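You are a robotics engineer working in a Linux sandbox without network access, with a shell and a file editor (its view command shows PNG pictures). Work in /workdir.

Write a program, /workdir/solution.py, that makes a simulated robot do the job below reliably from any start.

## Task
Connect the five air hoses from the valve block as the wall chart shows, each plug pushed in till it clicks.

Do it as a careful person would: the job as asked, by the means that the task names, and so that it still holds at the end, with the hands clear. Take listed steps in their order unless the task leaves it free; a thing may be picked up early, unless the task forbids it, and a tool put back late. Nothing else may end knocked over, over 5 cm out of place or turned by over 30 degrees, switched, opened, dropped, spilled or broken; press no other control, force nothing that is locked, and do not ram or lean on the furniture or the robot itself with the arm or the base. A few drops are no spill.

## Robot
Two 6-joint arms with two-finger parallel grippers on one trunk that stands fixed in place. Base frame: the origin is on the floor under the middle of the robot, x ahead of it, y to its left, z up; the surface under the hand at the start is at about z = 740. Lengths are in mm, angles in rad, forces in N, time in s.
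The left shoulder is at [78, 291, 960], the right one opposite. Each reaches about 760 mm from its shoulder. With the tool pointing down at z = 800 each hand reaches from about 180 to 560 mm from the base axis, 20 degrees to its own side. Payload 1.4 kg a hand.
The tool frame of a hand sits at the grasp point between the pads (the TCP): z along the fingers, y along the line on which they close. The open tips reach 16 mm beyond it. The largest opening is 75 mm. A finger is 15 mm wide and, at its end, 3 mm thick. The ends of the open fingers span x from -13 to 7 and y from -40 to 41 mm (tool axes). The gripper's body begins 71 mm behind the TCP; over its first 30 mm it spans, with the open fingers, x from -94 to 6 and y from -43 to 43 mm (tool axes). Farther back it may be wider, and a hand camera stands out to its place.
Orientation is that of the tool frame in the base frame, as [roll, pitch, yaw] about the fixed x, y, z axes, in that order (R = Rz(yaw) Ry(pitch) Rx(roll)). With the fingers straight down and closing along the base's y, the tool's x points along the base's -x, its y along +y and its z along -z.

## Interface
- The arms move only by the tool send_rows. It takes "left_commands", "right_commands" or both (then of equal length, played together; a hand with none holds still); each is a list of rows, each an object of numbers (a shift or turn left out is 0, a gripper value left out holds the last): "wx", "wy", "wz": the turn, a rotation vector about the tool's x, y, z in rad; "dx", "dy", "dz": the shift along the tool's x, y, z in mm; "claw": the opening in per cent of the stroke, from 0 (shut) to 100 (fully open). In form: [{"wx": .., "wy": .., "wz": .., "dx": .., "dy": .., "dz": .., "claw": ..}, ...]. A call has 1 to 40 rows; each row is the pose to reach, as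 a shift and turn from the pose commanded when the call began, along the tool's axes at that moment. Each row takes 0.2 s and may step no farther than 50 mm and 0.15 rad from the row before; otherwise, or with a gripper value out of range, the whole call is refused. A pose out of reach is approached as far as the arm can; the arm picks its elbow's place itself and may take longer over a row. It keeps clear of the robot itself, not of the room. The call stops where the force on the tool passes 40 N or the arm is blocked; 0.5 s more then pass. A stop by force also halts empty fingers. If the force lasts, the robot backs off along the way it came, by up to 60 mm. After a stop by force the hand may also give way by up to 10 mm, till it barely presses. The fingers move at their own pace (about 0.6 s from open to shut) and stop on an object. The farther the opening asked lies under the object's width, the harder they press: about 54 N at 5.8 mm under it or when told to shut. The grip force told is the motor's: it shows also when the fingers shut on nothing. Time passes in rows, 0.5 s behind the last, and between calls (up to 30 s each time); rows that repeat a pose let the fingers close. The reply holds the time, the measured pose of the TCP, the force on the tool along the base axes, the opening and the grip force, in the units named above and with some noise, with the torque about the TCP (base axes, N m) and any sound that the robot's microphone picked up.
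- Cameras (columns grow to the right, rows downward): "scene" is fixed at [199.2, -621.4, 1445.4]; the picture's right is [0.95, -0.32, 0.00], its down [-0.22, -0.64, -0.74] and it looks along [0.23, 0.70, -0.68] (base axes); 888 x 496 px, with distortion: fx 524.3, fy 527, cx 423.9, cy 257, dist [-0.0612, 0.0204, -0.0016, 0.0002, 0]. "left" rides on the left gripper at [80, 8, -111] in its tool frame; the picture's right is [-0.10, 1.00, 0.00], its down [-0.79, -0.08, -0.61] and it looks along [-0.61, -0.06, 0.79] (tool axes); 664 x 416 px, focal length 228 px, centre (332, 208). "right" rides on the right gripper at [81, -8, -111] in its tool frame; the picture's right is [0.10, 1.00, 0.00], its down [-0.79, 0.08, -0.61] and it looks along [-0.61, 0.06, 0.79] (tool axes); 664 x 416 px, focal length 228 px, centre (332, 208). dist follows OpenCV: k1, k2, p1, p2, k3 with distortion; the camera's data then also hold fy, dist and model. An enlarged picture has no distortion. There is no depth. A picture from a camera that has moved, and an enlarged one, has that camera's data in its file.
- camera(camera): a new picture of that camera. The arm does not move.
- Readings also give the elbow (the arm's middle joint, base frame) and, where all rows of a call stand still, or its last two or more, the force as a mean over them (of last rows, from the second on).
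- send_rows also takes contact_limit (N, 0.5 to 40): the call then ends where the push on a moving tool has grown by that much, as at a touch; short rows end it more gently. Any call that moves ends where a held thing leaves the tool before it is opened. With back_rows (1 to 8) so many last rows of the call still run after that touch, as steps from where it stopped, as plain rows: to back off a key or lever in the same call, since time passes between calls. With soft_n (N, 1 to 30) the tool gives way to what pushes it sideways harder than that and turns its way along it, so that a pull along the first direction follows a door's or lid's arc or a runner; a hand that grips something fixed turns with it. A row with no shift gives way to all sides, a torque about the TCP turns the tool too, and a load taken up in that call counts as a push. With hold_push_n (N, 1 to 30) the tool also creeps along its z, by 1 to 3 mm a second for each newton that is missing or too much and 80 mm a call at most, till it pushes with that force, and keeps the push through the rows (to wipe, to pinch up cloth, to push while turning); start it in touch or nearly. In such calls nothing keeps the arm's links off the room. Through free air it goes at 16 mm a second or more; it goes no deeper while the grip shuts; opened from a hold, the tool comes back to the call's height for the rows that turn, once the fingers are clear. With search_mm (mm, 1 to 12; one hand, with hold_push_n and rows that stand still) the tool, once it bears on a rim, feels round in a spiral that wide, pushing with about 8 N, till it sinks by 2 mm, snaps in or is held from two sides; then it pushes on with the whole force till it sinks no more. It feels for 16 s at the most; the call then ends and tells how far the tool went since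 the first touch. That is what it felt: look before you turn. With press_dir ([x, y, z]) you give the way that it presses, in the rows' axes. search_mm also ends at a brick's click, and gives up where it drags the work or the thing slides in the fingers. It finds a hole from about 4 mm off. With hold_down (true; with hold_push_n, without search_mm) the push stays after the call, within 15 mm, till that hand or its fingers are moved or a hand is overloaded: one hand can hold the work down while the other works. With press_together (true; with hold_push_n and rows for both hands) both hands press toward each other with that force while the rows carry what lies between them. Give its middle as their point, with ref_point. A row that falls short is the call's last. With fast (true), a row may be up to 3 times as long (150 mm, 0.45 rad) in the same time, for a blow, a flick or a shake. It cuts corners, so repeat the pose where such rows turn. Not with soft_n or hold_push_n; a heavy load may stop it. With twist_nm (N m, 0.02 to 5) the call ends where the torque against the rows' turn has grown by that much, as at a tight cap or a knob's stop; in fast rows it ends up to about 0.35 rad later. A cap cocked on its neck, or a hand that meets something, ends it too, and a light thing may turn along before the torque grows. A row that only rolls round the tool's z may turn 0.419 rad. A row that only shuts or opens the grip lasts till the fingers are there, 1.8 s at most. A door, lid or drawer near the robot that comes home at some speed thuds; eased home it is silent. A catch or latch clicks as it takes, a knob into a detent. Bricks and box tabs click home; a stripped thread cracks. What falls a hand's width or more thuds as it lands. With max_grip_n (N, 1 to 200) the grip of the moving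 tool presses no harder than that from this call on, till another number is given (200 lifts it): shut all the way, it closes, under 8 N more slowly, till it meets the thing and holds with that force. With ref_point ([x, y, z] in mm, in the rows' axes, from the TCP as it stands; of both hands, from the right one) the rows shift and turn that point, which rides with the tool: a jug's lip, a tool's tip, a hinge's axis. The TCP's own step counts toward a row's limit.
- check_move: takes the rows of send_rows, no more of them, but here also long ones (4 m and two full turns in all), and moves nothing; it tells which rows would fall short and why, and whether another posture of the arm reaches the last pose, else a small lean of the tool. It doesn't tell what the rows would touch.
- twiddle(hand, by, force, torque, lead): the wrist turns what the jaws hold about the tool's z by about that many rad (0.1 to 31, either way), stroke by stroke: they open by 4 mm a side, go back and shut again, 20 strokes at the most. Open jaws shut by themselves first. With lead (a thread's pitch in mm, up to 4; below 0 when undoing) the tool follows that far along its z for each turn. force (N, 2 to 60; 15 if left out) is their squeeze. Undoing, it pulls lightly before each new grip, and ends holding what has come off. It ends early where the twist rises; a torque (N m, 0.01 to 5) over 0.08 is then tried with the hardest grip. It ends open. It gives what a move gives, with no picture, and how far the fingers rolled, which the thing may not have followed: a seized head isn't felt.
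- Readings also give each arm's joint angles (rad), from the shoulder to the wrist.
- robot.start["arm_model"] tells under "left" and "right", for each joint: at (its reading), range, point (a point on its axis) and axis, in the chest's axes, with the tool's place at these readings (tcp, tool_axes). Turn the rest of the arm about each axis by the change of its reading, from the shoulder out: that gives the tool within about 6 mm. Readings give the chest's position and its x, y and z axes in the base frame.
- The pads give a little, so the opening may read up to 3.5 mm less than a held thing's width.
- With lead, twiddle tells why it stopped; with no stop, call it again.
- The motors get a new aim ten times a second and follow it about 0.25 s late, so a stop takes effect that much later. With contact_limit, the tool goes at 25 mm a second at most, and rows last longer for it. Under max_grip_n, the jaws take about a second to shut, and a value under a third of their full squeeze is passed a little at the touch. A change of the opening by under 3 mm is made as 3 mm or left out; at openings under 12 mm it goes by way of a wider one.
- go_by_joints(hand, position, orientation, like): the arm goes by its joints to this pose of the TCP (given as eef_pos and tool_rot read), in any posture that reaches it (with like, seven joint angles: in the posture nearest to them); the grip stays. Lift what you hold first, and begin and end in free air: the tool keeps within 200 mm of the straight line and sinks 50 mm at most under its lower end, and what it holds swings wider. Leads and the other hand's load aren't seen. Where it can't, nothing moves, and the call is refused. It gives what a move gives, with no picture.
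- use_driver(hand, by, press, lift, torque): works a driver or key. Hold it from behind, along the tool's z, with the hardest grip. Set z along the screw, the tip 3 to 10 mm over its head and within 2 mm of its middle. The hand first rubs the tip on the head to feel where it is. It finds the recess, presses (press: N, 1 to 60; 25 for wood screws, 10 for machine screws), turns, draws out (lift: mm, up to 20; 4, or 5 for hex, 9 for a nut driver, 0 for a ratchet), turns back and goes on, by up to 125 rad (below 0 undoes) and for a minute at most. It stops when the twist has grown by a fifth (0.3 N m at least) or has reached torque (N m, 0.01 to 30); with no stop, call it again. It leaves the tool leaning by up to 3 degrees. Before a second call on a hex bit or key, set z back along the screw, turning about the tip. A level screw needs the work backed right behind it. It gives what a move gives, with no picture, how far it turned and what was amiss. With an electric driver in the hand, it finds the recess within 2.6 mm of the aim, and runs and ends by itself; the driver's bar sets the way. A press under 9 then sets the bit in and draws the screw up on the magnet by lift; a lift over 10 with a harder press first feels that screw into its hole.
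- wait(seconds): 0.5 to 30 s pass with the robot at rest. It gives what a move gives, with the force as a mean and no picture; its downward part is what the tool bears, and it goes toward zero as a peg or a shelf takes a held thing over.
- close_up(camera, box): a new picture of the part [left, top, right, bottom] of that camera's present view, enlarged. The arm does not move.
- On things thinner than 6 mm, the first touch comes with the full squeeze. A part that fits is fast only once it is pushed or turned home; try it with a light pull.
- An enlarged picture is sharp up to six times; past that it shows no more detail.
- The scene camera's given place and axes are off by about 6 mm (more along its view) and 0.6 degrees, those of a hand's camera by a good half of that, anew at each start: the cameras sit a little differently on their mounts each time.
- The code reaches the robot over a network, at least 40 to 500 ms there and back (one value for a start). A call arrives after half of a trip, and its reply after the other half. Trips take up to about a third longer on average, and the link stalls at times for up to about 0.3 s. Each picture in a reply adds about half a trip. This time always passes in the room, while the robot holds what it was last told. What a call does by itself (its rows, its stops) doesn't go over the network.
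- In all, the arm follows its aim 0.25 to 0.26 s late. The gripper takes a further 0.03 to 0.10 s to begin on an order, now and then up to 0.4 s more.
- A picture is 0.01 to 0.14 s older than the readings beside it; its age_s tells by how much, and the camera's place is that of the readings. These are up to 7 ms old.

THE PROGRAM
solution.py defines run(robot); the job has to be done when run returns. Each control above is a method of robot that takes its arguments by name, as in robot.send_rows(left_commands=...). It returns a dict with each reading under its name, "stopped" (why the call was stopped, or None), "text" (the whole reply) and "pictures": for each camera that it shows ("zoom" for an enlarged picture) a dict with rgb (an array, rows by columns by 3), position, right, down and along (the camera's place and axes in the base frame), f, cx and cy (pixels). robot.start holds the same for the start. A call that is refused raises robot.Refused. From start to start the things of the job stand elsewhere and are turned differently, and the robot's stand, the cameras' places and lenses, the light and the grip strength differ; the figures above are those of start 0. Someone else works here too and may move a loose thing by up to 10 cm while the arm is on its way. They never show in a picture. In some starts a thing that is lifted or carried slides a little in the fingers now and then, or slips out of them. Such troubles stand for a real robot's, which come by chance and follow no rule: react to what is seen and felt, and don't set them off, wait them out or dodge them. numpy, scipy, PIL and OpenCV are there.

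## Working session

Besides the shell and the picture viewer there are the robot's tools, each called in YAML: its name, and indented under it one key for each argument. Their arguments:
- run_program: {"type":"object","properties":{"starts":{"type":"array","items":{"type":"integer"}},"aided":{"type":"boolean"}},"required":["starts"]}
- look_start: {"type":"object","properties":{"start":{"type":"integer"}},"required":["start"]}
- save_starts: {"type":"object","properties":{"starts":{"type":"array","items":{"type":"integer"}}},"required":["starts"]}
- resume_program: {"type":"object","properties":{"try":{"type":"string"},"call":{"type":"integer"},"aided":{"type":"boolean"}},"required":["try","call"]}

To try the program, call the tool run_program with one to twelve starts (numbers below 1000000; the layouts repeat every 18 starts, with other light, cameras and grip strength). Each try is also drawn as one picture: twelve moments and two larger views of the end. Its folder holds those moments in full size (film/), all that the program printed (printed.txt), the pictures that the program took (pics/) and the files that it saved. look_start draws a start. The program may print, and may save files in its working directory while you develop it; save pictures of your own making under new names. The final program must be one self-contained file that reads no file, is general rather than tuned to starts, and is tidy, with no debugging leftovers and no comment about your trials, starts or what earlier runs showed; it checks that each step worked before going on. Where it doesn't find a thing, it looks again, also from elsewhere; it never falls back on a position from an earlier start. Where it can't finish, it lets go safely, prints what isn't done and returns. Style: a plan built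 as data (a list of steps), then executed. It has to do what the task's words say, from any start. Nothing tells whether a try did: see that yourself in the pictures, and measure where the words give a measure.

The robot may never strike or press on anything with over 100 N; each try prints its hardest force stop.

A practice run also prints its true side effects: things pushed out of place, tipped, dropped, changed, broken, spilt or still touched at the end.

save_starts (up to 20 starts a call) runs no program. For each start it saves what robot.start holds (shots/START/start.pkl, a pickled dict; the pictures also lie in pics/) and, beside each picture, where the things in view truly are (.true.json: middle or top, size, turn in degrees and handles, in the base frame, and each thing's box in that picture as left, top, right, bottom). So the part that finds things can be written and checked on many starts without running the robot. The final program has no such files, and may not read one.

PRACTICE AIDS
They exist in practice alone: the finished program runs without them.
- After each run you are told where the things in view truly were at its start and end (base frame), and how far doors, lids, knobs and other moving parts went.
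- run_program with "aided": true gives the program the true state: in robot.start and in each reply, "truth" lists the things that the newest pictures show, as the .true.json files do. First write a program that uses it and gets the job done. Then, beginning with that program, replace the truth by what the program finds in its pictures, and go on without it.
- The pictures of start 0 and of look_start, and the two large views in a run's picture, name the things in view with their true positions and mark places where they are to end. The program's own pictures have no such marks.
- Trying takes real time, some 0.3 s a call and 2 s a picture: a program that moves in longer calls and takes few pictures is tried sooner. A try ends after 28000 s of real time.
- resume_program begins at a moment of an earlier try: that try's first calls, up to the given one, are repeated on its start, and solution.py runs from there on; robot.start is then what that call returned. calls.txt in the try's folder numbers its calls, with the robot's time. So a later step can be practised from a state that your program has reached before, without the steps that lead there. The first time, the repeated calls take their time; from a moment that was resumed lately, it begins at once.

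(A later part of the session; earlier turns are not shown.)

View /workdir/v/a.png

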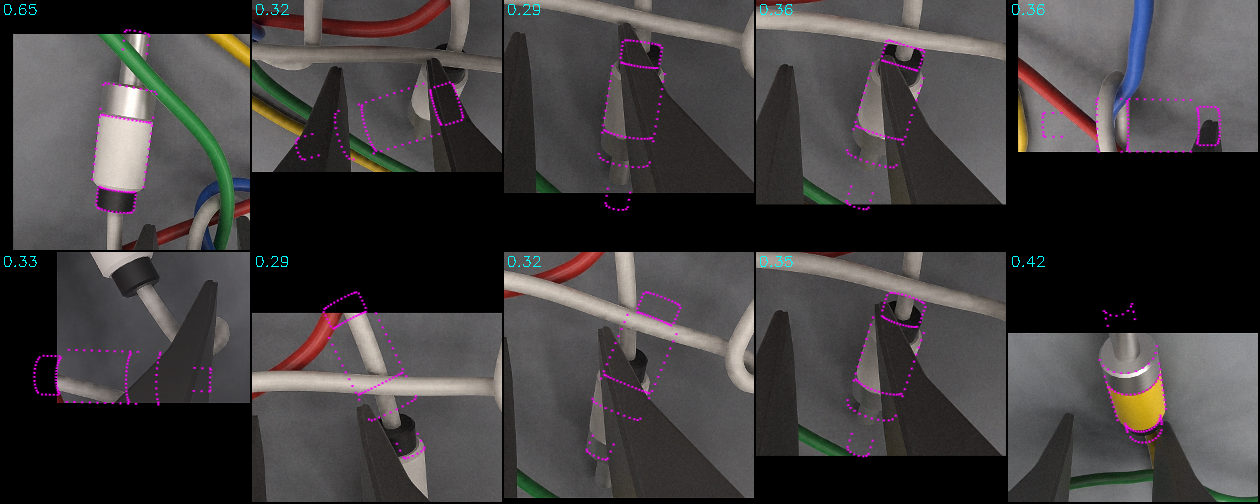

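```bash
cd /workdir && ls && wc -l src/*.py && cat src/p1*.py src/p2_arm.py src/p2b_path.py
```

```text
__pycache__
base.py
dev.py
e1.py
e2.py
e3.py
e4.py
ed.py
ev.sh
fv.py
geo.py
harness.py
hooks.py
kin.py
lg.sh
model.py
mont.py
old
pics
probe1.py
probe2.pkl
probe2.py
ps.py
res1.py
res2.py
rs.py
runs
rv.py
shots
sm.sh
solution.py
src
st.py
start0
sv.py
t1.py
t10.py
t11.py
t12.py
t13.py
t14.py
t14b.py
t15.py
t16.py
t17.py
t18.py
t19.py
t2.py
t20.py
t21.py
t22.py
t23.py
t3.py
t4.py
t5.py
t6.py
t7.py
t8.py
t9.py
tl.py
tv.py
v
  176 src/p1_geometry.py
  232 src/p2_arm.py
  100 src/p2b_path.py
  183 src/p3_rack.py
  289 src/p4_plugs.py
   74 src/p5_setup.py
  257 src/p6_hand.py
  328 src/p7_job.py
 1639 total
"""Connect five air hoses between the valve block and the ports that the wall chart names.

All planning is done in the rack's frame: its origin lies on the table under the middle valve's
socket, x points into the rack, y to the left and z up. Lengths are in mm and forces in N.
"""
import contextlib
import functools
import itertools
from dataclasses import dataclass, replace

import cv2
import numpy as np
from scipy.optimize import least_squares, linear_sum_assignment
from scipy.spatial import cKDTree
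from scipy.spatial.transform import Rotation

X, Y, Z = np.eye(3)

# The rack and the chart behind it.
SOCKETS = np.array([[0.0, y, 42.0] for y in (300, 170, 72, 36, 0, -36, -72, -150, -228, -306)])
VALVES = (2, 3, 4, 5, 6)
PORTS = (0, 1, 7, 8, 9)
RING_INNER, RING_OUTER = 5.5, 8.5
LABEL_RISE = 20.5
CHART_ROWS = np.array([[150.5, 0.0, 292.0 - 37.6 * row] for row in range(5)])
BAR_LEFT, BAR_RIGHT, BAR_HEIGHT = 125.1, -65.3, 19.0
CHART_VALVE_Y, CHART_PORT_Y = 159.5, -130.0
HUES = {"red": 0.0, "yellow": 48.0, "green": 135.0, "blue": 220.0}
COLOURS = (*HUES, "white")

# A plug, measured along its axis from its rear end.
COLLAR_END, SLEEVE_END, SHOULDER_END, PLUG_LENGTH = 6.0, 24.0, 31.7, 44.6
SLEEVE_MIDDLE = (COLLAR_END + SLEEVE_END) / 2
COLLAR_RADIUS, PLUG_RADIUS, NOSE_RADIUS = 4.95, 6.65, 2.95
NOSE_LENGTH = PLUG_LENGTH - SHOULDER_END
HOSE_LENGTH = 408.0
ENTRY_FORCE, CLICK_FORCES, TEST_PULL = 12.0, (21.5, 23.0, 26.0), 9.0

# The gripper, in tool axes. The heel is the fingertips' corner on the camera's side.
STROKE = 75.0
HEEL, TOE = np.array([[6.0, 0.0, 16.0], [-6.5, 0.0, 16.0]])

# What the hands keep clear of, as lower and upper corners: the rack's plate, blocks, coils and
# knobs, the wall and the things beside the rack; and, in the base frame, the robot's own stand.
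ROOM_BOXES = np.array([[(-7, -350, 0), (110, 350, 8)], [(0, -340, 0), (110, 340, 74)],
                       [(8, -92, 0), (110, 92, 95)], [(18, -330, 0), (110, -130, 102)],
                       [(145, -900, 0), (400, 900, 900)], [(-170, -900, 0), (150, -430, 170)],
                       [(-60, 450, 0), (150, 900, 170)]], float)
STAND = np.array([(-200, -430, 788), (160, 430, 862)], float)
AMPLE_ROOM = 12.0


class Setback(Exception):
    """A step did not work out; it may be tried again."""


# ---------------------------------------------------------------- geometry

def unit(vector):
    return vector / np.linalg.norm(vector, axis=-1, keepdims=True)


def turn(rotation_vector):
    return cv2.Rodrigues(np.array(rotation_vector, float))[0]


def turn_of(matrix):
    return cv2.Rodrigues(np.ascontiguousarray(matrix))[0].ravel()


def frame(position, axes):
    result = np.eye(4)
    result[:3, :3], result[:3, 3] = axes, position
    return result


def inverse(pose):
    return frame(-pose[:3, :3].T @ pose[:3, 3], pose[:3, :3].T)


def carry(pose, points):
    return np.asarray(points, float) @ pose[:3, :3].T + pose[:3, 3]


def shifted(pose, shift):
    return frame(pose[:3, 3] + shift, pose[:3, :3])


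def between(first, last, share):
    step = inverse(first) @ last
    return first @ frame(share * step[:3, 3], turn(share * turn_of(step[:3, :3])))


def attitude(yaw, tilt, roll=0.0):
    """Tool axes, from degrees: the fingers hang down, lean ahead by tilt and face along yaw."""
    lean = Rotation.from_euler("ZXY", [yaw, roll, -tilt], degrees=True)
    return lean.as_matrix() @ np.diag([-1.0, 1.0, -1.0])


def grid(centre, across, down, half_width, half_height, pitch):
    """Points of a plane patch, as rows by columns by 3."""
    columns = np.arange(-round(half_width / pitch), round(half_width / pitch) + 1) * pitch
    rows = np.arange(-round(half_height / pitch), round(half_height / pitch) + 1) * pitch
    return centre + columns[None, :, None] * across + rows[:, None, None] * down


def gripper_parts(opening):
    """Corner points of the two fingers and of the gripper's body, in tool axes."""
    outline = [(6, 16, 3), (-6.5, 16, 3), (6, -8, 8), (-28, -8, 8), (6, -50, 22),
               (-50, -32, 16), (-70, -45, 22), (-97, -52, 22), (6, -71, 22)]
    fingers = [np.array([(x, side * (opening / 2 + share * thickness), z)
                         for x, z, thickness in outline for share in (0, 1)]) for side in (-1, 1)]
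    body = np.array(list(itertools.product((-94, 6), (-43, 43), (-71, -110))), float)
    return [*fingers, body]


@functools.lru_cache
def hand_points(opening):
    """Points along the edges of the fingers, the gripper's body and its camera, in tool axes."""
    *fingers, body = gripper_parts(opening)
    camera = np.array(list(itertools.product((58, 108), (-32, 32), (-98, -145))), float)
    edges = [(finger[first], finger[last]) for finger in fingers for inner in (0, 1)
             for chain in ((1, 5, 9, 17), (1, 3, 7, 11, 13, 15, 9))
             for first, last in itertools.pairwise(np.array(chain) - inner)]
    edges += [(box[first], box[last]) for box in (body, camera)
              for first, last in ((0, 2), (2, 6), (6, 4), (4, 0), (1, 3), (5, 7))]
    return np.linspace(*np.swapaxes(edges, 0, 1), 12).reshape(-1, 3)


def gap_to_boxes(points, boxes):
    outside = np.maximum(boxes[:, 0] - points[:, None], points[:, None] - boxes[:, 1])
    return (np.linalg.norm(np.maximum(outside, 0), axis=-1)
            + np.minimum(outside.max(axis=-1), 0)).min()


class View:
    """A hand camera's picture together with the camera's place in the rack's frame."""

    def __init__(self, picture, joints, camera, gripper):
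        self.rgb = picture["rgb"].astype(np.float32)
        self.focal = picture["f"]
        self.centre = np.array([picture["cx"], picture["cy"]]) - 0.5
        self.joints = joints
        self.camera = camera
        self.free = np.ones(self.rgb.shape[:2], np.float32)
        for part in gripper:
            cv2.fillConvexPoly(self.free, cv2.convexHull(self.project(part).astype(np.int32)), 0)

    @property
    def eye(self):
        return self.camera[:3, 3]

    def project(self, points):
        local = carry(inverse(self.camera), points)
        return local[..., :2] / np.maximum(local[..., 2:], 1.0) * self.focal + self.centre

    def bearings(self, pixels):
        """Unit rays through the pixels, in the camera's own axes."""
        flat = (np.asarray(pixels, float) - self.centre) / self.focal
        return unit(np.concatenate([flat, np.ones_like(flat[..., :1])], axis=-1))

    def bearing_of(self, points):
        return unit(carry(inverse(self.camera), points))

    def sample(self, points, image=None):
        """The picture at a rows by columns array of points."""
        pixels = self.project(points).astype(np.float32)
        return cv2.remap(self.rgb if image is None else image, pixels, None, cv2.INTER_LINEAR)

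    def shows(self, points):
        return self.sample(points, self.free) > 0.99

    def pixel_size(self, point, normal):
        """The longest stretch of a plane that one pixel covers there."""
        sight = point - self.eye
        return (sight @ self.camera[:3, 2]) / self.focal / max(abs(unit(sight) @ normal), 0.01)


# ---------------------------------------------------------------- the arms

class Chain:
    """An arm's kinematics as its motors report them, in the robot's base frame."""

    USED = [0, 1, 3, 4, 5, 6]
    # A nearly straight elbow makes the arm unsteady, so it keeps a wider margin than other joints.
    LEAST_ELBOW = 0.55
    WARINESS = np.array([(1, 1, 5, 1, 1, 1), (-1, -1, -1, -1, -1, -1)]).T

    def __init__(self, start, hand):
        model = start["arm_model"][hand]
        chest = np.array(start["chest position"], float)
        self.zero = np.array(model["at"])[self.USED]
        self.limits = np.array(model["range"])[self.USED]
        self.limits[2, 0] = self.LEAST_ELBOW
        self.points = np.array(model["point"])[self.USED] + chest
        self.axes = unit(np.array(model["axis"])[self.USED])
        tool_axes = Rotation.from_matrix(np.array(model["tool_axes"]).T).as_matrix()
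        self.tool = frame(np.array(model["tcp"]) + chest, tool_axes)

    def forward(self, joints):
        """The tool's pose, and a point on each joint's axis with that axis."""
        axes, shift = np.eye(3), np.zeros(3)
        points, directions = np.empty((6, 3)), np.empty((6, 3))
        for index, (point, axis) in enumerate(zip(self.points, self.axes)):
            points[index], directions[index] = axes @ point + shift, axes @ axis
            axes = axes @ turn(axis * (joints[index] - self.zero[index]))
            shift = points[index] - axes @ point
        return frame(shift, axes) @ self.tool, points, directions

    def pose(self, joints):
        return self.forward(joints)[0]

    def solve(self, pose, joints=None):
        """Joint angles for a pose, whatever their limits; None if it is out of reach."""
        if joints is None:
            joints = self.guess(pose)
        for _ in range(40):
            now, points, axes = self.forward(joints)
            miss = np.r_[pose[:3, 3] - now[:3, 3], 200 * turn_of(pose[:3, :3] @ now[:3, :3].T)]
            if np.linalg.norm(miss) < 0.02:
                return joints
            slopes = np.hstack([np.cross(axes, now[:3, 3] - points), 200 * axes])
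            step = np.linalg.solve(slopes @ slopes.T + 9 * np.eye(6), slopes @ miss)
            joints = joints + step / max(1.0, np.abs(step).max() / 0.5)
        return None

    def guess(self, pose):
        wrist = carry(pose @ inverse(self.tool), self.points[5]) - self.points[0]
        heading = np.arctan2(wrist[1], wrist[0])
        joints = np.array([heading * self.axes[0, 2], 0.4, 1.8, 0.8, 1.57, 0.0])
        now, _, axes = self.forward(joints)
        joints[5] = turn_of(pose[:3, :3] @ now[:3, :3].T) @ axes[5]
        return joints

    def margin(self, joints):
        """How far the joints are from their nearest limit; below zero if they cannot be had."""
        if joints is None:
            return -1.0
        return ((joints[:, None] - self.limits) / self.WARINESS).min()


class Arm:
    """One arm with its camera: where it truly is in the rack's frame, and how it is moved."""

    STIFFNESS = np.array([80.0, 80.0, 80.0, 10.0, 10.0, 10.0]) * 1000
    MID_JOINTS = np.array([0.5, 0.5, 1.7, 0.7, 1.6, 0.4])
    # The unknown errors: the joints' offsets and gains, the shoulder's shift and turn, the
    # camera's shift and turn, and the gripper's shift.
    USUAL = np.r_[[0.0] * 12, -500, 0, -740, [0.0] * 12]
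    SPREAD = np.r_[[0.04] * 6, [0.012] * 6, 200, 200, 15, 0.02, 0.03, 0.05,
                   [3.0] * 3, [0.006] * 3, [3.0] * 3]

    def __init__(self, robot, hand):
        self.robot, self.hand = robot, hand
        self.side = 1 if hand == "left" else -1
        self.chain = Chain(robot.start, hand)
        self.errors = self.USUAL.copy()
        self.sightings, self.fingertips = [], []
        self.boxes = ROOM_BOXES
        self.take(robot.start)
        self.command, self.command_known = self.reading, True
        picture = robot.start["pictures"][hand]
        axes = np.array([picture["right"], picture["down"], picture["along"]]).T
        camera = frame(picture["position"], Rotation.from_matrix(axes).as_matrix())
        self.mount = inverse(self.reading) @ camera
        self.lens = picture

    def take(self, reply):
        axes = Rotation.from_euler("xyz", reply[f"{self.hand}_tool_rot"]).as_matrix()
        rough = np.array(reply[f"{self.hand}_joint angles"])[Chain.USED]
        self.reply = reply
        self.reading = frame(reply[f"{self.hand}_eef_pos"], axes)
        self.opening = reply[f"{self.hand}_width"]
        exact = self.chain.solve(self.reading, rough)
        self.joints = rough if exact is None else exact

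    # Where the arm truly is.

    def base(self, errors=None):
        errors = self.errors if errors is None else errors
        axes, shoulder = turn(errors[15:18]), self.chain.points[0]
        return frame(shoulder + errors[12:15] - axes @ shoulder, axes)

    def tool_at(self, joints, errors=None):
        errors = self.errors if errors is None else errors
        true_joints = joints + errors[:6] + errors[6:12] * (joints - self.MID_JOINTS)
        return self.base(errors) @ self.chain.pose(true_joints) @ frame(errors[24:], np.eye(3))

    def camera_mount(self, errors=None):
        errors = self.errors if errors is None else errors
        return shifted(self.mount, errors[18:21]) @ frame(0, turn(errors[21:24]))

    @property
    def tool(self):
        return self.tool_at(self.joints)

    def joints_for(self, pose, near=None):
        pose = inverse(self.base()) @ pose @ frame(-self.errors[24:], np.eye(3))
        true_joints = self.chain.solve(pose, near)
        if true_joints is None:
            return None
        offsets, gains = self.errors[:6], self.errors[6:12]
        return (true_joints - offsets + gains * self.MID_JOINTS) / (1 + gains)

    def nearest_joints(self, pose, near=None):
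        """The joint angles, safely within their limits, that bring the hand nearest to a pose."""
        def miss(joints):
            step = inverse(pose) @ self.tool_at(joints)
            return np.r_[step[:3, 3], 100 * turn_of(step[:3, :3])]

        joints = self.joints_for(pose, near)
        if self.chain.margin(joints) >= 0.04:
            return joints
        bounds = (self.chain.limits + 0.04 * self.chain.WARINESS).T
        first = next(guess for guess in (near, joints, self.MID_JOINTS) if guess is not None)
        return least_squares(miss, np.clip(first, *bounds), bounds=bounds, xtol=1e-4).x

    def misses(self, errors):
        """By how many milliradians each landmark lies beside where the camera saw it."""
        mount = self.camera_mount(errors)
        parts = [unit(carry(inverse(self.tool_at(joints, errors) @ mount), points)) - bearings
                 for joints, points, bearings in self.sightings]
        parts += [unit(carry(inverse(mount), points)) - bearings
                  for points, bearings in self.fingertips]
        return 1000 * np.vstack(parts)

    def calibrate(self):
        """Fit the arm's errors to all the landmarks that it has seen."""
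        def residuals(scaled):
            misses = self.misses(self.USUAL + scaled * self.SPREAD).ravel() / 1.5
            return np.r_[misses / (1 + (misses / 2) ** 2) ** 0.25, scaled]

        fit = least_squares(residuals, (self.errors - self.USUAL) / self.SPREAD, ftol=1e-4)
        self.errors = self.USUAL + fit.x * self.SPREAD

    # Pictures.

    def look(self, at=None, zoom=1.0):
        """A picture of the whole view, or an enlarged one round a point."""
        tool = self.tool
        camera = tool @ self.camera_mount()
        if at is None:
            reply = self.robot.camera(camera=self.hand)
        else:
            size = np.array(self.lens["rgb"].shape[1::-1])
            half = size / zoom / 2
            middle = np.clip(View(self.lens, None, camera, []).project(at), half, size - half)
            box = [int(round(edge)) for edge in (*(middle - half), *(middle + half))]
            reply = self.robot.close_up(camera=self.hand, box=box)
        picture = reply["pictures"][self.hand if at is None else "zoom"]
        gripper = [carry(tool, part) for part in gripper_parts(self.opening)]
        return View(picture, self.joints, camera, gripper)

    # Motion.

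    def send(self, commands, opening=None, pace=45.0):
        """Run through poses given as the motors read them; a stop on the way is a setback."""
        poses = []
        for last, command in zip([self.command, *commands], commands):
            step = inverse(last) @ command
            count = max(np.linalg.norm(step[:3, 3]) / pace,
                        np.linalg.norm(turn_of(step[:3, :3])) / 0.14, 1)
            shares = np.linspace(0, 1, int(np.ceil(count)) + 1)[1:-1]
            poses += [between(last, command, share) for share in shares] + [command]
        for first in range(0, len(poses), 40):
            self.send_batch(poses[first:first + 40], opening)

    def send_batch(self, poses, opening):
        names = ("dx", "dy", "dz", "wx", "wy", "wz")
        claw = {} if opening is None else {"claw": 100 * opening / STROKE}
        steps = (inverse(self.command) @ pose for pose in poses)
        rows = [dict(zip(names, map(float, (*step[:3, 3], *turn_of(step[:3, :3])))), **claw)
                for step in steps]
        self.take(self.robot.send_rows(**{f"{self.hand}_commands": rows}))
        if self.reply["stopped"] or "out of reach" in self.reply["text"]:
            self.command, self.command_known = self.reading, False
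            raise Setback(f"the {self.hand} arm {self.reply['stopped'] or 'fell short'}")
        self.command = poses[-1]

    def follow(self, path, opening=None, pace=45.0):
        self.send([self.chain.pose(joints) for joints in path], opening, pace)

    def grip(self, opening):
        self.send([self.command], opening)

    def lead(self):
        """How far the motors' aims lie ahead of the joints."""
        aims = self.chain.solve(self.command, self.joints)
        return np.zeros(6) if aims is None else aims - self.joints

    def reachable_joints(self, pose):
        joints = self.joints_for(pose)
        if self.chain.margin(joints) < 0:
            raise Setback(f"the {self.hand} arm does not reach the place")
        return joints

    def glide(self, pose, pace=15.0):
        """Go straight to a pose nearby."""
        self.follow([self.reachable_joints(pose)], pace=pace)

    def settle(self, pose, tolerance=0.7, tries=4, pace=10.0):
        """Go straight to a pose nearby and make up for what the soft joints fall short."""
        joints = self.reachable_joints(pose)
        for attempt in range(tries):
            step = (joints - self.joints) * (1.0 if attempt < 2 else 0.7)
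            self.follow([self.joints + np.clip(self.lead(), -0.04, 0.04) + step], pace=pace)
            if np.linalg.norm(self.tool[:3, 3] - pose[:3, 3]) < tolerance:
                break

    def load(self, joints, point, force):
        """The lead of the aims that makes the hand press with this force and hold its attitude."""
        reading, points, axes = self.chain.forward(joints)
        to_read = reading @ inverse(self.tool_at(joints))
        levers = np.cross(axes, carry(to_read, point) - points)
        return levers @ (to_read[:3, :3] @ force) / self.STIFFNESS

    def press(self, pose, point, force):
        """Bear on a point with a force that rises, stays for a moment and eases off again."""
        joints = self.reachable_joints(pose)
        lead = self.load(joints, point, force)
        rise = np.linspace(0, 1, 2 + int(np.linalg.norm(force) / 4))
        self.follow([joints + share * lead for share in (*rise[1:], 1, 1, *rise[::-1])])

    # Keeping clear of the room.

    def clearance(self, joints, opening, held=None):
        """The least gap between the hand, with the plug it holds, and the things round it. The
        robot itself keeps a little off its stand, going by its motors' readings."""
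        points = hand_points(opening)
        if held is not None:
            points = np.vstack([points, held.hull()])
        return min(gap_to_boxes(carry(self.tool_at(joints), points), self.boxes),
                   gap_to_boxes(carry(self.chain.pose(joints), points), STAND[None]) - 2)

    def room_at(self, pose, opening, margin):
        """The clearance at a pose; there is none if the joints are left less than this margin."""
        joints = self.joints_for(pose)
        return self.clearance(joints, opening) if self.chain.margin(joints) > margin else -np.inf

    def leg(self, first, last):
        """Joint angles along a way that is as straight as the joints' limits allow."""
        start, end = self.tool_at(first)[:3, 3], self.tool_at(last)[:3, 3]
        count = max(np.linalg.norm(end - start) / 34, np.abs(last - first).max() / 0.11, 1)
        path = []
        for share in np.linspace(0, 1, int(np.ceil(count)) + 1)[1:-1]:
            joints = first + share * (last - first)
            pose = frame(start + share * (end - start), self.tool_at(joints)[:3, :3])
            path.append(self.nearest_joints(pose, joints))
        return [*path, last]

    def room_along(self, path, opening, held):
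        return min(AMPLE_ROOM, *(self.clearance(joints, opening, held) for joints in path))

    def way_up(self, joints, height, opening, held):
        """A way to a height: straight up, or aslant where that leaves more room."""
        pose = self.tool_at(joints)
        rise = height - pose[2, 3]
        if rise < 5:
            return [joints]
        tops = [self.nearest_joints(shifted(pose, rise * (Z + slant * X)), joints)
                for slant in (0.0, -0.3, 0.4)]
        return max(([joints, *self.leg(joints, top)] for top in tops),
                   key=lambda path: self.room_along(path[1:], opening, held))

    def route(self, goal, opening, held):
        """The lowest way up, across and down that leaves ample room, or else the clearest."""
        routes = {}
        for height in (75, 105, 140, 180, 220, 260):
            up, down = (self.way_up(end, height, opening, held) for end in (self.joints, goal))
            across = self.leg(up[-1], down[-1])
            room = self.room_along([up[-1], *across], opening, held)
            routes.setdefault(room, up[1:] + across + down[-2::-1])
            if room == AMPLE_ROOM:
                break
        return routes[max(routes)]

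    def travel(self, goal, opening=None, held=None):
        widest = self.opening if opening is None else max(opening, self.opening)
        path = self.route(self.reachable_joints(goal), widest, held)
        self.follow(path, opening, 45.0 if held is None else 25.0)

    def lift(self, rise, held=None):
        path = self.way_up(self.joints, self.tool[2, 3] + rise, self.opening, held)
        self.follow(path[1:], pace=10.0)

    def own_pose(self, x, y, z, yaw=0.0, tilt=0.0, roll=0.0):
        """A pose given for the left arm in the base frame, mirrored for the right arm and
        brought within the joints' limits."""
        axes = attitude(self.side * yaw, tilt, self.side * roll)
        pose = frame(carry(self.base(), (x, self.side * y, z)), axes)
        return self.tool_at(self.nearest_joints(pose))

    def park(self):
        """Wait at the side, out of the other arm's way, with the table in view."""
        goal = self.own_pose(290, 440, 970, 0, -8, -15)
        if np.linalg.norm(self.tool[:3, 3] - goal[:3, 3]) > 25:
            self.travel(goal)
        if not self.command_known:
            self.jump(self.joints_for(goal))

    def jump(self, joints):
        """Go by the joints through free air; after that the motors' aims are known again."""
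        pose = self.chain.pose(joints)
        orientation = Rotation.from_matrix(pose[:3, :3]).as_euler("xyz")
        self.take(self.robot.go_by_joints(
            hand=self.hand, position=pose[:3, 3].tolist(), orientation=orientation.tolist(),
            like=np.insert(joints, 2, 0.0).tolist()))
        self.command, self.command_known = pose, True
```

```bash
cd /workdir && cat src/p6_hand.py src/p7_job.py
```

```text
# ---------------------------------------------------------------- handling one plug

@dataclass(frozen=True)
class Grasp:
    """A way to take a plug that lies on the table; angles are in degrees."""

    tilt: float = 30.0
    roll: float = 0.0
    skew: float = 0.0
    backward: bool = False

    @property
    def opening(self):
        return (22.0 if self.roll == 0 else 19.0) + abs(self.skew) / 4

    def pose(self, plug):
        axes = attitude(plug.yaw + self.skew + 180 * self.backward, self.tilt, self.roll)
        lowest = HEEL if self.tilt >= 0 else TOE
        station = 8.7 if (self.tilt >= 0) != self.backward else 22.0
        roll = np.radians(abs(self.roll))
        depth = (PLUG_RADIUS - (self.opening / 2 + 3) * np.sin(roll)) / np.cos(roll)
        down = unit(axes[:, 1] * axes[2, 1] - Z)
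        return frame(self.squared(plug).at(station) + depth * down - axes @ lowest, axes)

    def squared(self, plug):
        """The plug as the closing fingers turn it."""
        return Plug(plug.colour, plug.middle, turn(np.radians(self.skew) * Z) @ plug.direction)

    def room(self, arm, plug):
        pose = self.pose(plug)
        room = arm.room_at(pose, self.opening, 0.06)
        return room if room < 0 else min(room, arm.room_at(hover_over(pose), self.opening, 0.06))


PUSHING_GRASPS = [Grasp(30, roll, skew) for roll in (0, 7, -7, 13, -13)
                  for skew in (0, 10, -10, 20, -20)]
MOVING_GRASPS = [Grasp(tilt, roll, skew, backward) for tilt in (15, 0, 30, -15, -30)
                 for roll in (0, 7, -7, 13, -13, 20, -20, 27, -27)
                 for skew in (0, 15, -15, 30, -30) for backward in (False, True)]
HOSE_GRASPS = [grasp for grasp in MOVING_GRASPS if grasp.roll == grasp.skew == 0]


def ways_to_take(plug, arms, grasps, needs):
    """The arms and grasps that can take a plug: first those that are plain and leave most room."""
    def cost(way):
        grasp, _, need = way
        return grasp.roll ** 2 + grasp.skew ** 2 / 3 + 1000 / need

    rooms = {}
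    for grasp, arm, need in sorted(itertools.product(grasps, arms, needs), key=cost):
        if (arm, grasp) not in rooms:
            rooms[arm, grasp] = grasp.room(arm, plug)
        if need == max((met for met in needs if met < rooms[arm, grasp]), default=None):
            yield arm, grasp


def choose(ways, variant):
    """The best way, or for a later variant one of the next best; None if there is none."""
    ways = list(itertools.islice(ways, 2 * variant + 1))
    return ways[2 * variant % len(ways)] if ways else None


def hover_over(pose):
    return shifted(pose, 30 * unit(Z - pose[:3, 1] * pose[2, 1]))


def level(plug, height=PLUG_RADIUS):
    return Plug(plug.colour, np.r_[plug.middle[:2], height], unit(plug.direction * (1, 1, 0)))


def aimed(held, tip, roll):
    """The tool's pose that points the held plug straight at the rack with its tip there."""
    up = unit(np.cross(held.direction, Y))
    axes = turn(np.radians(roll) * X) @ np.array([held.direction, np.cross(up, held.direction), up])
    return frame(tip - axes @ held.at(PLUG_LENGTH), axes)


def pushing_roll(arm, held, socket, margin=0.055):
    """A roll round the plug with which the arm can push it all the way home, or None."""
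    for roll in (0, -10 * arm.side, -20 * arm.side, 10 * arm.side):
        home = aimed(held, socket + NOSE_LENGTH * X, roll)
        if all(arm.room_at(shifted(home, -back * X), 13.0, margin) > 0 for back in (0, 27)):
            joints = arm.joints_for(home)
            if arm.chain.margin(joints + arm.load(joints, socket, CLICK_FORCES[-1] * X)) > 0:
                return roll
    return None


def see_lying(arm, plug, leeway, height=PLUG_RADIUS):
    seen = fit_plug(arm.look(plug.at(22.0), 4.5), level(plug, height), leeway)
    if seen.quality < 0.3:
        raise Setback(f"the {plug.colour} plug is no longer where it was")
    return level(seen, seen.middle[2])


def see_held(arm, held, depth):
    """How the plug lies in the fingers, in tool axes, with the picture that shows it."""
    if not 9 < arm.opening < 14.5:
        raise Setback(f"the fingers do not hold the {held.colour} plug, or not alone")
    tool = arm.tool
    view = arm.look(carry(tool, (-14, 0, 14)), 5)
    leeway = Leeway(5.0, 0.25, tip=0.02, depth=depth, turn=0.02)
    seen = fit_plug(view, held.moved(tool), leeway, tool[:3, 1], 5.5)
    if seen.quality < 0.3:
        raise Setback(f"the {held.colour} plug lies askew in the fingers")
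    return seen.moved(inverse(tool)), view


def pick(arm, plug, grasp):
    """Take the plug off the table; gives how it lies in the fingers. Fingers that come down on a
    hose beside it spread to roll that hose away."""
    arm.travel(hover_over(grasp.pose(plug)), grasp.opening)
    plug = see_lying(arm, plug, Leeway(14.0, 0.5))
    pose = grasp.pose(plug)
    if arm.room_at(pose, grasp.opening, 0.02) < 0.5:
        raise Setback(f"the {plug.colour} plug has to be taken another way")
    trim = np.zeros(3)
    for attempt in range(3):
        arm.settle(between(pose, hover_over(pose), 0.5), tolerance=1.3)
        if arm.opening > grasp.opening + 3:
            arm.grip(max(grasp.opening - 3, 18.0))
        arm.settle(shifted(pose, trim - 3.0 * Z), tries=2, pace=2.5)
        height = plug.middle[2] + min(arm.tool[2, 3] - pose[2, 3], 2.0)
        plug = see_lying(arm, plug, Leeway(6.0, 0.2, rise=1.5), height)
        pose = grasp.pose(plug)
        error = arm.tool[:3, 3] - pose[:3, 3]
        if attempt == 2 or (abs(error @ plug.direction) < 2.2 and abs(error @ pose[:3, 1]) < 4.0
                            and error[2] < 2.0):
            break
        trim = np.clip(trim - 0.7 * error * (1, 1, 0), -3, 3)
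        if error[2] >= 2.0 and arm.room_at(pose, grasp.opening + 14, 0.0) > 1:
            arm.grip(grasp.opening + 14)
    held = grasp.squared(plug).moved(inverse(arm.tool))
    held.middle[1] = held.direction[1] = 0.0
    arm.grip(0.0)
    arm.lift(40.0, held)
    return see_held(arm, held, 2.0)[0]


def firmly_held(held):
    """Whether the pads have enough of the sleeve between them to push the plug home."""
    heel = HEEL - held.at(0.0)
    depth = heel @ np.cross(Y, held.direction)
    return depth > 2.0 and 2 < heel @ held.direction < 20 and held.direction[2] < 0.68


def lower(arm, pose, held):
    arm.travel(hover_over(pose), held=held)
    arm.glide(shifted(pose, 2.0 * Z), pace=4.0)


def let_go(arm):
    arm.grip(max(24.0, arm.opening))
    arm.lift(32.0)


def see_stretch(arm, stretch):
    """The stretch of a hose in the hand's view that is most like the one expected."""
    share = table_shares(*table_plan([arm.look(stretch.middle, 2)]))[stretch.colour]
    seen = stretches(stretch.colour, TABLE[share > 0.3])
    strays = [np.linalg.norm(other.middle - stretch.middle)
              + 40 * np.linalg.norm(np.cross(other.direction, stretch.direction)) for other in seen]
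    if min(strays, default=np.inf) > 55:
        raise Setback(f"the {stretch.colour} hose is not where it seemed to be")
    best = seen[np.argmin(strays)]
    return replace(best, direction=np.sign(best.direction @ stretch.direction) * best.direction)


def tug(arm, stretch, grasp, target):
    """Take a hose by a stretch of it, and draw that toward the target for as long as it follows."""
    for _ in range(2):
        arm.travel(shifted(grasp.pose(stretch), 50 * Z), grasp.opening)
        stretch = see_stretch(arm, stretch)
    if grasp.room(arm, stretch) < 1:
        raise Setback(f"the {stretch.colour} hose has to be taken elsewhere")
    arm.settle(hover_over(grasp.pose(stretch)), tolerance=2.0)
    arm.settle(shifted(grasp.pose(stretch), -2.0 * Z), tries=2, pace=4.0)
    try:
        arm.grip(0.0)
        if not 0.6 < arm.opening < 8:
            raise Setback(f"the fingers do not hold the {stretch.colour} hose, or not alone")
        way = target - stretch.middle
        for distance in np.arange(0, np.linalg.norm(way), 15.0):
            pose = shifted(grasp.pose(stretch), distance * unit(way) + 14 * Z)
            if arm.room_at(pose, 24.0, 0.04) < 1:
                break
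            arm.glide(pose, pace=8.0)
            if np.linalg.norm(arm.tool[:2, 3] - pose[:2, 3]) > 20:
                arm.glide(shifted(pose, -20 * unit(way)))
                break
    finally:
        let_go(arm)


def aim_error(arm, held, socket):
    """The plug in the fingers, the camera's line of sight past its tip, and by how much that line
    misses the socket's hole (None if the hole is hidden)."""
    held, view = see_held(arm, held, 0.3)
    plug = held.moved(arm.tool)
    fingers = [carry(arm.tool, finger + held.middle[1] * Y) for finger in gripper_parts(11.0)[:2]]
    hole = find_hole(view, socket, plug, fingers)
    sight = unit(plug.at(PLUG_LENGTH) - view.eye)
    return held, sight, None if hole is None else view.eye - sight * view.eye[0] / sight[0] - hole


def touch(arm, held, point, sight, roll):
    """Set the plug's tip lightly on the rack. The run-up takes up the play of all joints in the
    same way each time, so that a small change of the point moves the tip by just as much."""
    path = np.array([arm.reachable_joints(aimed(held, point + distance * sight, roll))
                     for distance in (-12, -12, -10, -7, -4, -2, 0, 2, 4, 4)])
    path[:3] += np.outer((1, 1, 0.5), np.sign(path[0] - path[-1]) * (0.012, 0, 0, 0, 0.02, 0.02))
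    path[-1] += arm.load(path[-1], point, 1.5 * X)
    arm.follow(path)


def push(arm, held, roll, force):
    """Push or pull the plug along its axis; gives how far its tip then stands inside the rack."""
    tip = carry(arm.tool, held.at(PLUG_LENGTH))
    with contextlib.suppress(Setback):
        arm.press(aimed(held, tip + 5 * (force > 0) * X, roll), tip, force * X)
    return carry(arm.tool, held.at(PLUG_LENGTH))[0]


def enter(arm, held, socket, roll):
    """Start the plug's nose in the socket; gives how the plug then lies in the fingers."""
    arm.travel(aimed(held, socket - 14 * X, roll), held=held)
    held, sight, _ = aim_error(arm, held, socket)
    point = socket + 0.5 * Z
    for attempt in range(8):
        touch(arm, held, point, sight, roll)
        held, sight, miss = aim_error(arm, held, socket)
        if miss is None or np.linalg.norm(miss) < 1.5:
            mouth = carry(arm.tool, held.at(PLUG_LENGTH))[0]
            if push(arm, held, roll, ENTRY_FORCE + attempt / 2) > mouth + 3.0:
                held = see_held(arm, held, 0.3)[0]
                if carry(arm.tool, held.at(PLUG_LENGTH))[0] > mouth + 2.5:
                    return held
        if miss is None:
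            point = socket + 2.0 * turn(2.4 * attempt * X) @ Y
        else:
            point = point - miss * (1.0 if np.linalg.norm(miss) > 2 else 0.6)
    raise Setback(f"the {held.colour} plug does not go into its socket")


def click_home(arm, held, roll):
    """Push the plug in till it clicks, and try it with a light pull."""
    started = carry(arm.tool, held.at(PLUG_LENGTH))[0]
    for force in CLICK_FORCES:
        depth = push(arm, held, roll, force)
        clicked = any(sound in str(arm.reply.get("heard")) for sound in ("snap", "click"))
        if clicked:
            break
    pull = TEST_PULL if clicked else 1.5 * TEST_PULL
    if push(arm, held, roll, -pull) < depth - 3.5 or not (clicked or depth > started + 3.5):
        raise Setback(f"the {held.colour} plug has not clicked home")


# ---------------------------------------------------------------- the job

# Where a hand looks from when a plug is not seen from the sides, as in FIRST_LOOKS.
TABLE_LOOKS = ((320, 250, 930, 0, -12), (320, 60, 930, 0, -12), (330, 420, 900, 0, -20),
               (330, 150, 900, -40, 10), (330, 330, 900, 40, 10))


@dataclass(frozen=True)
class Step:
    """Plug one end of a hose into a socket; its other end belongs in the socket named mate."""

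    colour: str
    socket: int
    mate: int

    def __str__(self):
        return f"the {self.colour} hose's plug at its {'valve' if self.socket in VALVES else 'port'}"

    def ranked(self, plugs):
        """The hose's loose plugs, first the one that lies on this socket's side."""
        side = SOCKETS[self.socket, 1] - SOCKETS[self.mate, 1]
        return sorted(plugs, key=lambda plug: -side * plug.middle[1])


class Bench:
    """Both arms, and what is known of the hoses."""

    def __init__(self, robot):
        self.arms = [Arm(robot, hand) for hand in ("left", "right")]
        self.seated = {}
        self.spots, self.clutter, self.crossings = {}, {}, set()
        self.carrying, self.tugged = None, []

    def note_seated(self, seated):
        self.seated = seated
        corners = np.array([(-SHOULDER_END - 5, -PLUG_RADIUS, -PLUG_RADIUS),
                            (0, PLUG_RADIUS, PLUG_RADIUS)])
        for arm in self.arms:
            arm.boxes = np.array([*ROOM_BOXES, *(SOCKETS[socket] + corners for socket in seated)])

    def park(self):
        for arm in sorted(self.arms, key=lambda arm: arm.reading[2, 3]):
            arm.park()

    def nearer_first(self, point):
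        return sorted(self.arms, key=lambda arm: arm.side * (arm.base()[1, 3] - point[1]))

    def pushers(self, socket):
        """The arms that can push a plug into the socket."""
        plug = home_in(SOCKETS[socket])
        held = plug.moved(inverse(PUSHING_GRASPS[0].pose(plug)))
        return [arm for arm in self.nearer_first(plug.middle)
                if pushing_roll(arm, held, SOCKETS[socket], 0.085) is not None]

    # Finding loose plugs.

    def survey(self, arms, sharp=False):
        """Note what lies on the table, and where plugs may be, as these arms see it."""
        self.spots = {colour: [] for colour in COLOURS}
        for arm in arms:
            views = [arm.look((x, arm.side * y, 0), 2.6)
                     for x in (-250, -80) for y in (260, 70)] if sharp else [arm.look()]
            plan, eye = table_plan(views), views[0].eye
            shares = table_shares(*plan)
            if sharp:
                self.crossings |= crossings(shares)
            for colour, spots in sleeve_spots(*plan).items():
                self.clutter.setdefault(colour, []).append(TABLE[shares[colour] > 0.3])
                self.spots[colour] += [
                    (score - 1e-4 * np.linalg.norm(place - eye), place, arm)
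                    for score, place in spots
                    if all(np.linalg.norm(np.cross(home_in(SOCKETS[socket]).middle - eye,
                                                   unit(place - eye))) > 13
                           for socket in self.seated)]

    def survey_from_sides(self, sharp=False):
        self.park()
        self.clutter, self.crossings = {}, set()
        self.survey(self.arms, sharp)

    def gaps(self, places):
        """How far each of these places of a plug lies from the hoses of other colours."""
        others = [points for colour, seen in self.clutter.items() if colour != places[0].colour
                  for points in seen]
        return cKDTree(np.vstack(others)).query([place.hull() for place in places])[0].min(axis=1)

    def identify(self, colour, count, found=(), where=lambda place: True):
        """Look closely at the likely spots of a colour till so many plugs are known."""
        found = list(found)
        spots = sorted((spot for spot in self.spots[colour] if where(spot[1])),
                       key=lambda spot: -spot[0])
        for _, place, arm in spots[:8]:
            if len(found) < count and all(np.linalg.norm(place - plug.middle) > 16
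                                          for plug in found):
                plug = fit_plug(arm.look(place, 6), Plug(colour, place, X), Leeway(7.0, np.pi))
                if plug.quality > (0.43 if colour == "white" else 0.35) and all(
                        np.linalg.norm(plug.middle - other.middle) > 12 for other in found):
                    found.append(level(plug))
        return found

    def loose_plugs(self, colour):
        """The hose's loose plugs; looks from other places too if the last survey shows none."""
        count = 2 - list(self.seated.values()).count(colour)
        found = self.identify(colour, count)
        for index, (look, arm) in enumerate(itertools.product(TABLE_LOOKS, self.arms)):
            if len(found) == count or (found and index >= 4):
                break
            with contextlib.suppress(Setback):
                arm.travel(arm.own_pose(*look))
                self.survey([arm])
                found = self.identify(colour, count, found)
            arm.park()
        return found

    # Moving plugs.

    def resting_pose(self, arm, grasp, plug, step):
        """Where to lay a plug down: near, in the open, and handy for the arm that plugs it in."""
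        places = [Plug(plug.colour, np.array([x, y, PLUG_RADIUS]), turn(yaw * Z) @ X)
                  for x in range(-250, -89, 20) for y in range(-340, 341, 20)
                  for yaw in np.radians(np.arange(-120, 121, 30))]
        if step.mate in self.seated:
            anchor = SOCKETS[step.mate] - 70 * X
            places = [place for place in places
                      if np.linalg.norm(place.at(-30.0) - anchor) < HOSE_LENGTH - 90]
        costs = [np.linalg.norm(place.middle - plug.middle) + 12 * max(0.0, 26 - gap)
                 + 150 * np.linalg.norm(place.direction - plug.direction)
                 for place, gap in zip(places, self.gaps(places))]
        upright, pushers = replace(grasp, roll=0.0, skew=0.0), self.pushers(step.socket)
        for index in np.argsort(costs):
            if upright.room(arm, places[index]) > 15 and any(
                    all(replace(PUSHING_GRASPS[0], skew=skew).room(pusher, places[index]) > 15
                        for skew in (-15, 15)) for pusher in pushers):
                return upright.pose(places[index])
        return grasp.pose(plug)

    def take_up(self, arm, grasp, plug, step):
        self.carrying = arm, grasp, plug, step
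        return pick(arm, plug, grasp)

    def put_down(self):
        """Lay down the plug that a hand holds, if any, and lift that hand clear."""
        if self.carrying is not None:
            (arm, grasp, plug, step), self.carrying = self.carrying, None
            try:
                if 3 < arm.opening < 14.5:
                    held = plug.moved(inverse(grasp.pose(plug)))
                    lower(arm, self.resting_pose(arm, grasp, plug, step), held)
            finally:
                let_go(arm)

    def move_aside(self, plug, step, variant):
        """Lay a plug where it is easy to take; tells whether a hand could get at it."""
        arms = self.nearer_first(plug.middle)
        way = choose(ways_to_take(plug, arms, MOVING_GRASPS, (8.0, 4.0, 2.0)), variant)
        if way:
            self.take_up(*way, plug, step)
            self.put_down()
        return bool(way)

    def draw_out(self, step, stuck):
        """Pull a hose into the open, so that a plug that is hidden or out of reach follows it. The
        hose is taken near that plug, away from other hoses, and each time at a new place."""
        self.survey_from_sides(sharp=True)
        seen = stretches(step.colour, np.vstack(self.clutter[step.colour]))
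        if not seen:
            raise Setback(f"the {step.colour} hose is not to be seen")
        middles, anchor = np.array([stretch.middle for stretch in seen]), SOCKETS[step.mate]
        costs = (np.linalg.norm(middles - stuck[0].at(-80.0), axis=1) if stuck
                 else -np.linalg.norm(middles - anchor, axis=1))
        costs += 8 * np.maximum(0.0, 12 - self.gaps(seen))
        for place in self.tugged:
            costs += 4 * np.maximum(0.0, 50 - np.linalg.norm(middles - place, axis=1))
        for index in np.argsort(costs):
            arms = self.nearer_first(middles[index])
            for arm, grasp in ways_to_take(seen[index], arms, HOSE_GRASPS, (6.0,)):
                self.tugged.append(middles[index])
                target = np.array([-220.0, (anchor[1] + middles[index, 1]) / 2, PLUG_RADIUS])
                return tug(arm, seen[index], grasp, target)
        raise Setback(f"no part of the {step.colour} hose is in reach")

    def clear_under(self, step, plan, variant):
        """Move away a plug of another hose that could not be got at once the socket is filled."""
        def under(place):
            return place[0] > -70 and abs(place[1] - SOCKETS[step.socket, 1]) < 55

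        waiting = [other for other in plan
                   if other.colour != step.colour and other.socket not in self.seated]
        for other in {other.colour: other for other in waiting}.values():
            for plug in self.identify(other.colour, 1, where=under):
                if self.move_aside(plug, other, variant):
                    return True
        return False

    def plug_in(self, plug, step, variant):
        """Take the plug and push it home; tells whether it lay so that this could be done."""
        arms = self.pushers(step.socket)
        way = choose(ways_to_take(plug, arms, PUSHING_GRASPS, (8.0, 4.0)), variant)
        if not way:
            return False
        arm, grasp = way
        held = self.take_up(arm, grasp, plug, step)
        roll = pushing_roll(arm, held, SOCKETS[step.socket])
        if roll is None or not firmly_held(held):
            raise Setback(f"the {step.colour} plug cannot be pushed as it lies in the fingers")
        click_home(arm, enter(arm, held, SOCKETS[step.socket], roll), roll)
        self.carrying = None
        try:
            let_go(arm)
        finally:
            self.note_seated({**self.seated, step.socket: step.colour})
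        return True

    def connect(self, step, plan, attempt):
        """Carry out one step. Later attempts take the plug in other ways."""
        for moves in range(5):
            self.survey_from_sides()
            if attempt < 3 and moves < 2 and self.clear_under(step, plan, attempt):
                continue
            plugs = step.ranked(self.loose_plugs(step.colour))
            for plug in plugs:
                if (moves or attempt % 3 < 2) and self.plug_in(plug, step, attempt // 2):
                    return
                if self.move_aside(plug, step, attempt):
                    break
            else:
                self.draw_out(step, plugs)
                raise Setback(f"no loose {step.colour} plug is in sight and reach")
        raise Setback(f"the {step.colour} plug does not stay where it can be taken")

    def shows_seated(self, socket):
        """Whether a socket's plug is seen in it, from the sides or else from close by."""
        def seen_by(arm):
            return fit_plug(arm.look(plug.middle, 6), plug, Leeway(10.0, 0.1, 4.0)).quality > 0.3

        plug = home_in(SOCKETS[socket], self.seated[socket])
        self.park()
        arms = self.nearer_first(plug.middle)
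        if any(map(seen_by, arms)):
            return True
        arms[0].travel(frame(SOCKETS[socket] + 75 * (Z - X), attitude(0, 20)), STROKE)
        return seen_by(arms[0])

    def inspect(self):
        """Look at each filled socket once more, and strike out those whose plug is gone."""
        self.note_seated({socket: colour for socket, colour in self.seated.items()
                          if self.shows_seated(socket)})

    def persist(self, action, attempts):
        """Try an action till it works; after each setback the hands let go and withdraw."""
        troubles = Setback, self.arms[0].robot.Refused
        for attempt in range(attempts):
            try:
                return action(attempt)
            except troubles as trouble:
                reason = str(trouble)
            for tidy_up in (self.put_down, self.park):
                with contextlib.suppress(*troubles):
                    tidy_up()
        raise Setback(reason)


def get_ready(bench):
    """Calibrate both arms and read the chart; gives its rows."""
    for arm in bench.arms:
        bench.persist(lambda _: bench.park(), 3)
        bench.persist(lambda _, arm=arm: calibrate_arm(arm), 3)
    bench.persist(lambda _: bench.park(), 3)
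    reader = bench.nearer_first(CHART_ROWS[2])[0]
    return bench.persist(lambda attempt: study_chart(reader, 25.0 * reader.side * attempt), 4)


def make_plan(bench, chart):
    """The steps in their order. A hose comes after those that lie on it, and otherwise before those
    that will arch over it; of its ends, first comes the one that drags the other end least."""
    def hindrance(row):
        return (sum((other[0], row[0]) in bench.crossings for other in waiting),
                min((-plug.middle[0] for plug in plugs[row[0]]), default=np.inf))

    def drag(step):
        return sum(np.linalg.norm(plug.middle - SOCKETS[step.socket])
                   for plug in step.ranked(plugs[step.colour])[1:])

    bench.survey_from_sides()
    plugs = {colour: bench.identify(colour, 2) for colour in COLOURS}
    bench.survey_from_sides(sharp=True)
    plan, waiting = [], list(chart)
    while waiting:
        colour, valve, port = row = min(waiting, key=hindrance)
        plan += sorted((Step(colour, valve, port), Step(colour, port, valve)), key=drag)
        waiting.remove(row)
    return plan


def execute(bench, plan):
    """Work through the plan, coming back to steps that failed; gives why each of those failed."""
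    reasons = {}
    for _ in range(3):
        for step in plan:
            if step.socket not in bench.seated:
                try:
                    bench.persist(lambda attempt, step=step: bench.connect(step, plan, attempt), 6)
                except Setback as setback:
                    reasons[step] = str(setback)
        with contextlib.suppress(Setback):
            bench.persist(lambda _: bench.inspect(), 2)
        if len(bench.seated) == len(plan):
            break
    return {step: reasons.get(step, "it has come out again")
            for step in plan if step.socket not in bench.seated}


def run(robot):
    bench = Bench(robot)
    try:
        chart = get_ready(bench)
        plan = bench.persist(lambda _: make_plan(bench, chart), 3)
        undone = execute(bench, plan)
    except Setback as setback:
        undone = {"all five hoses": str(setback)}
    with contextlib.suppress(Setback):
        bench.persist(lambda _: bench.park(), 3)
    for what, reason in undone.items():
        print(f"Not done: {what} ({reason}).")
    if not undone:
        print("All five hoses are connected as the chart shows.")
```

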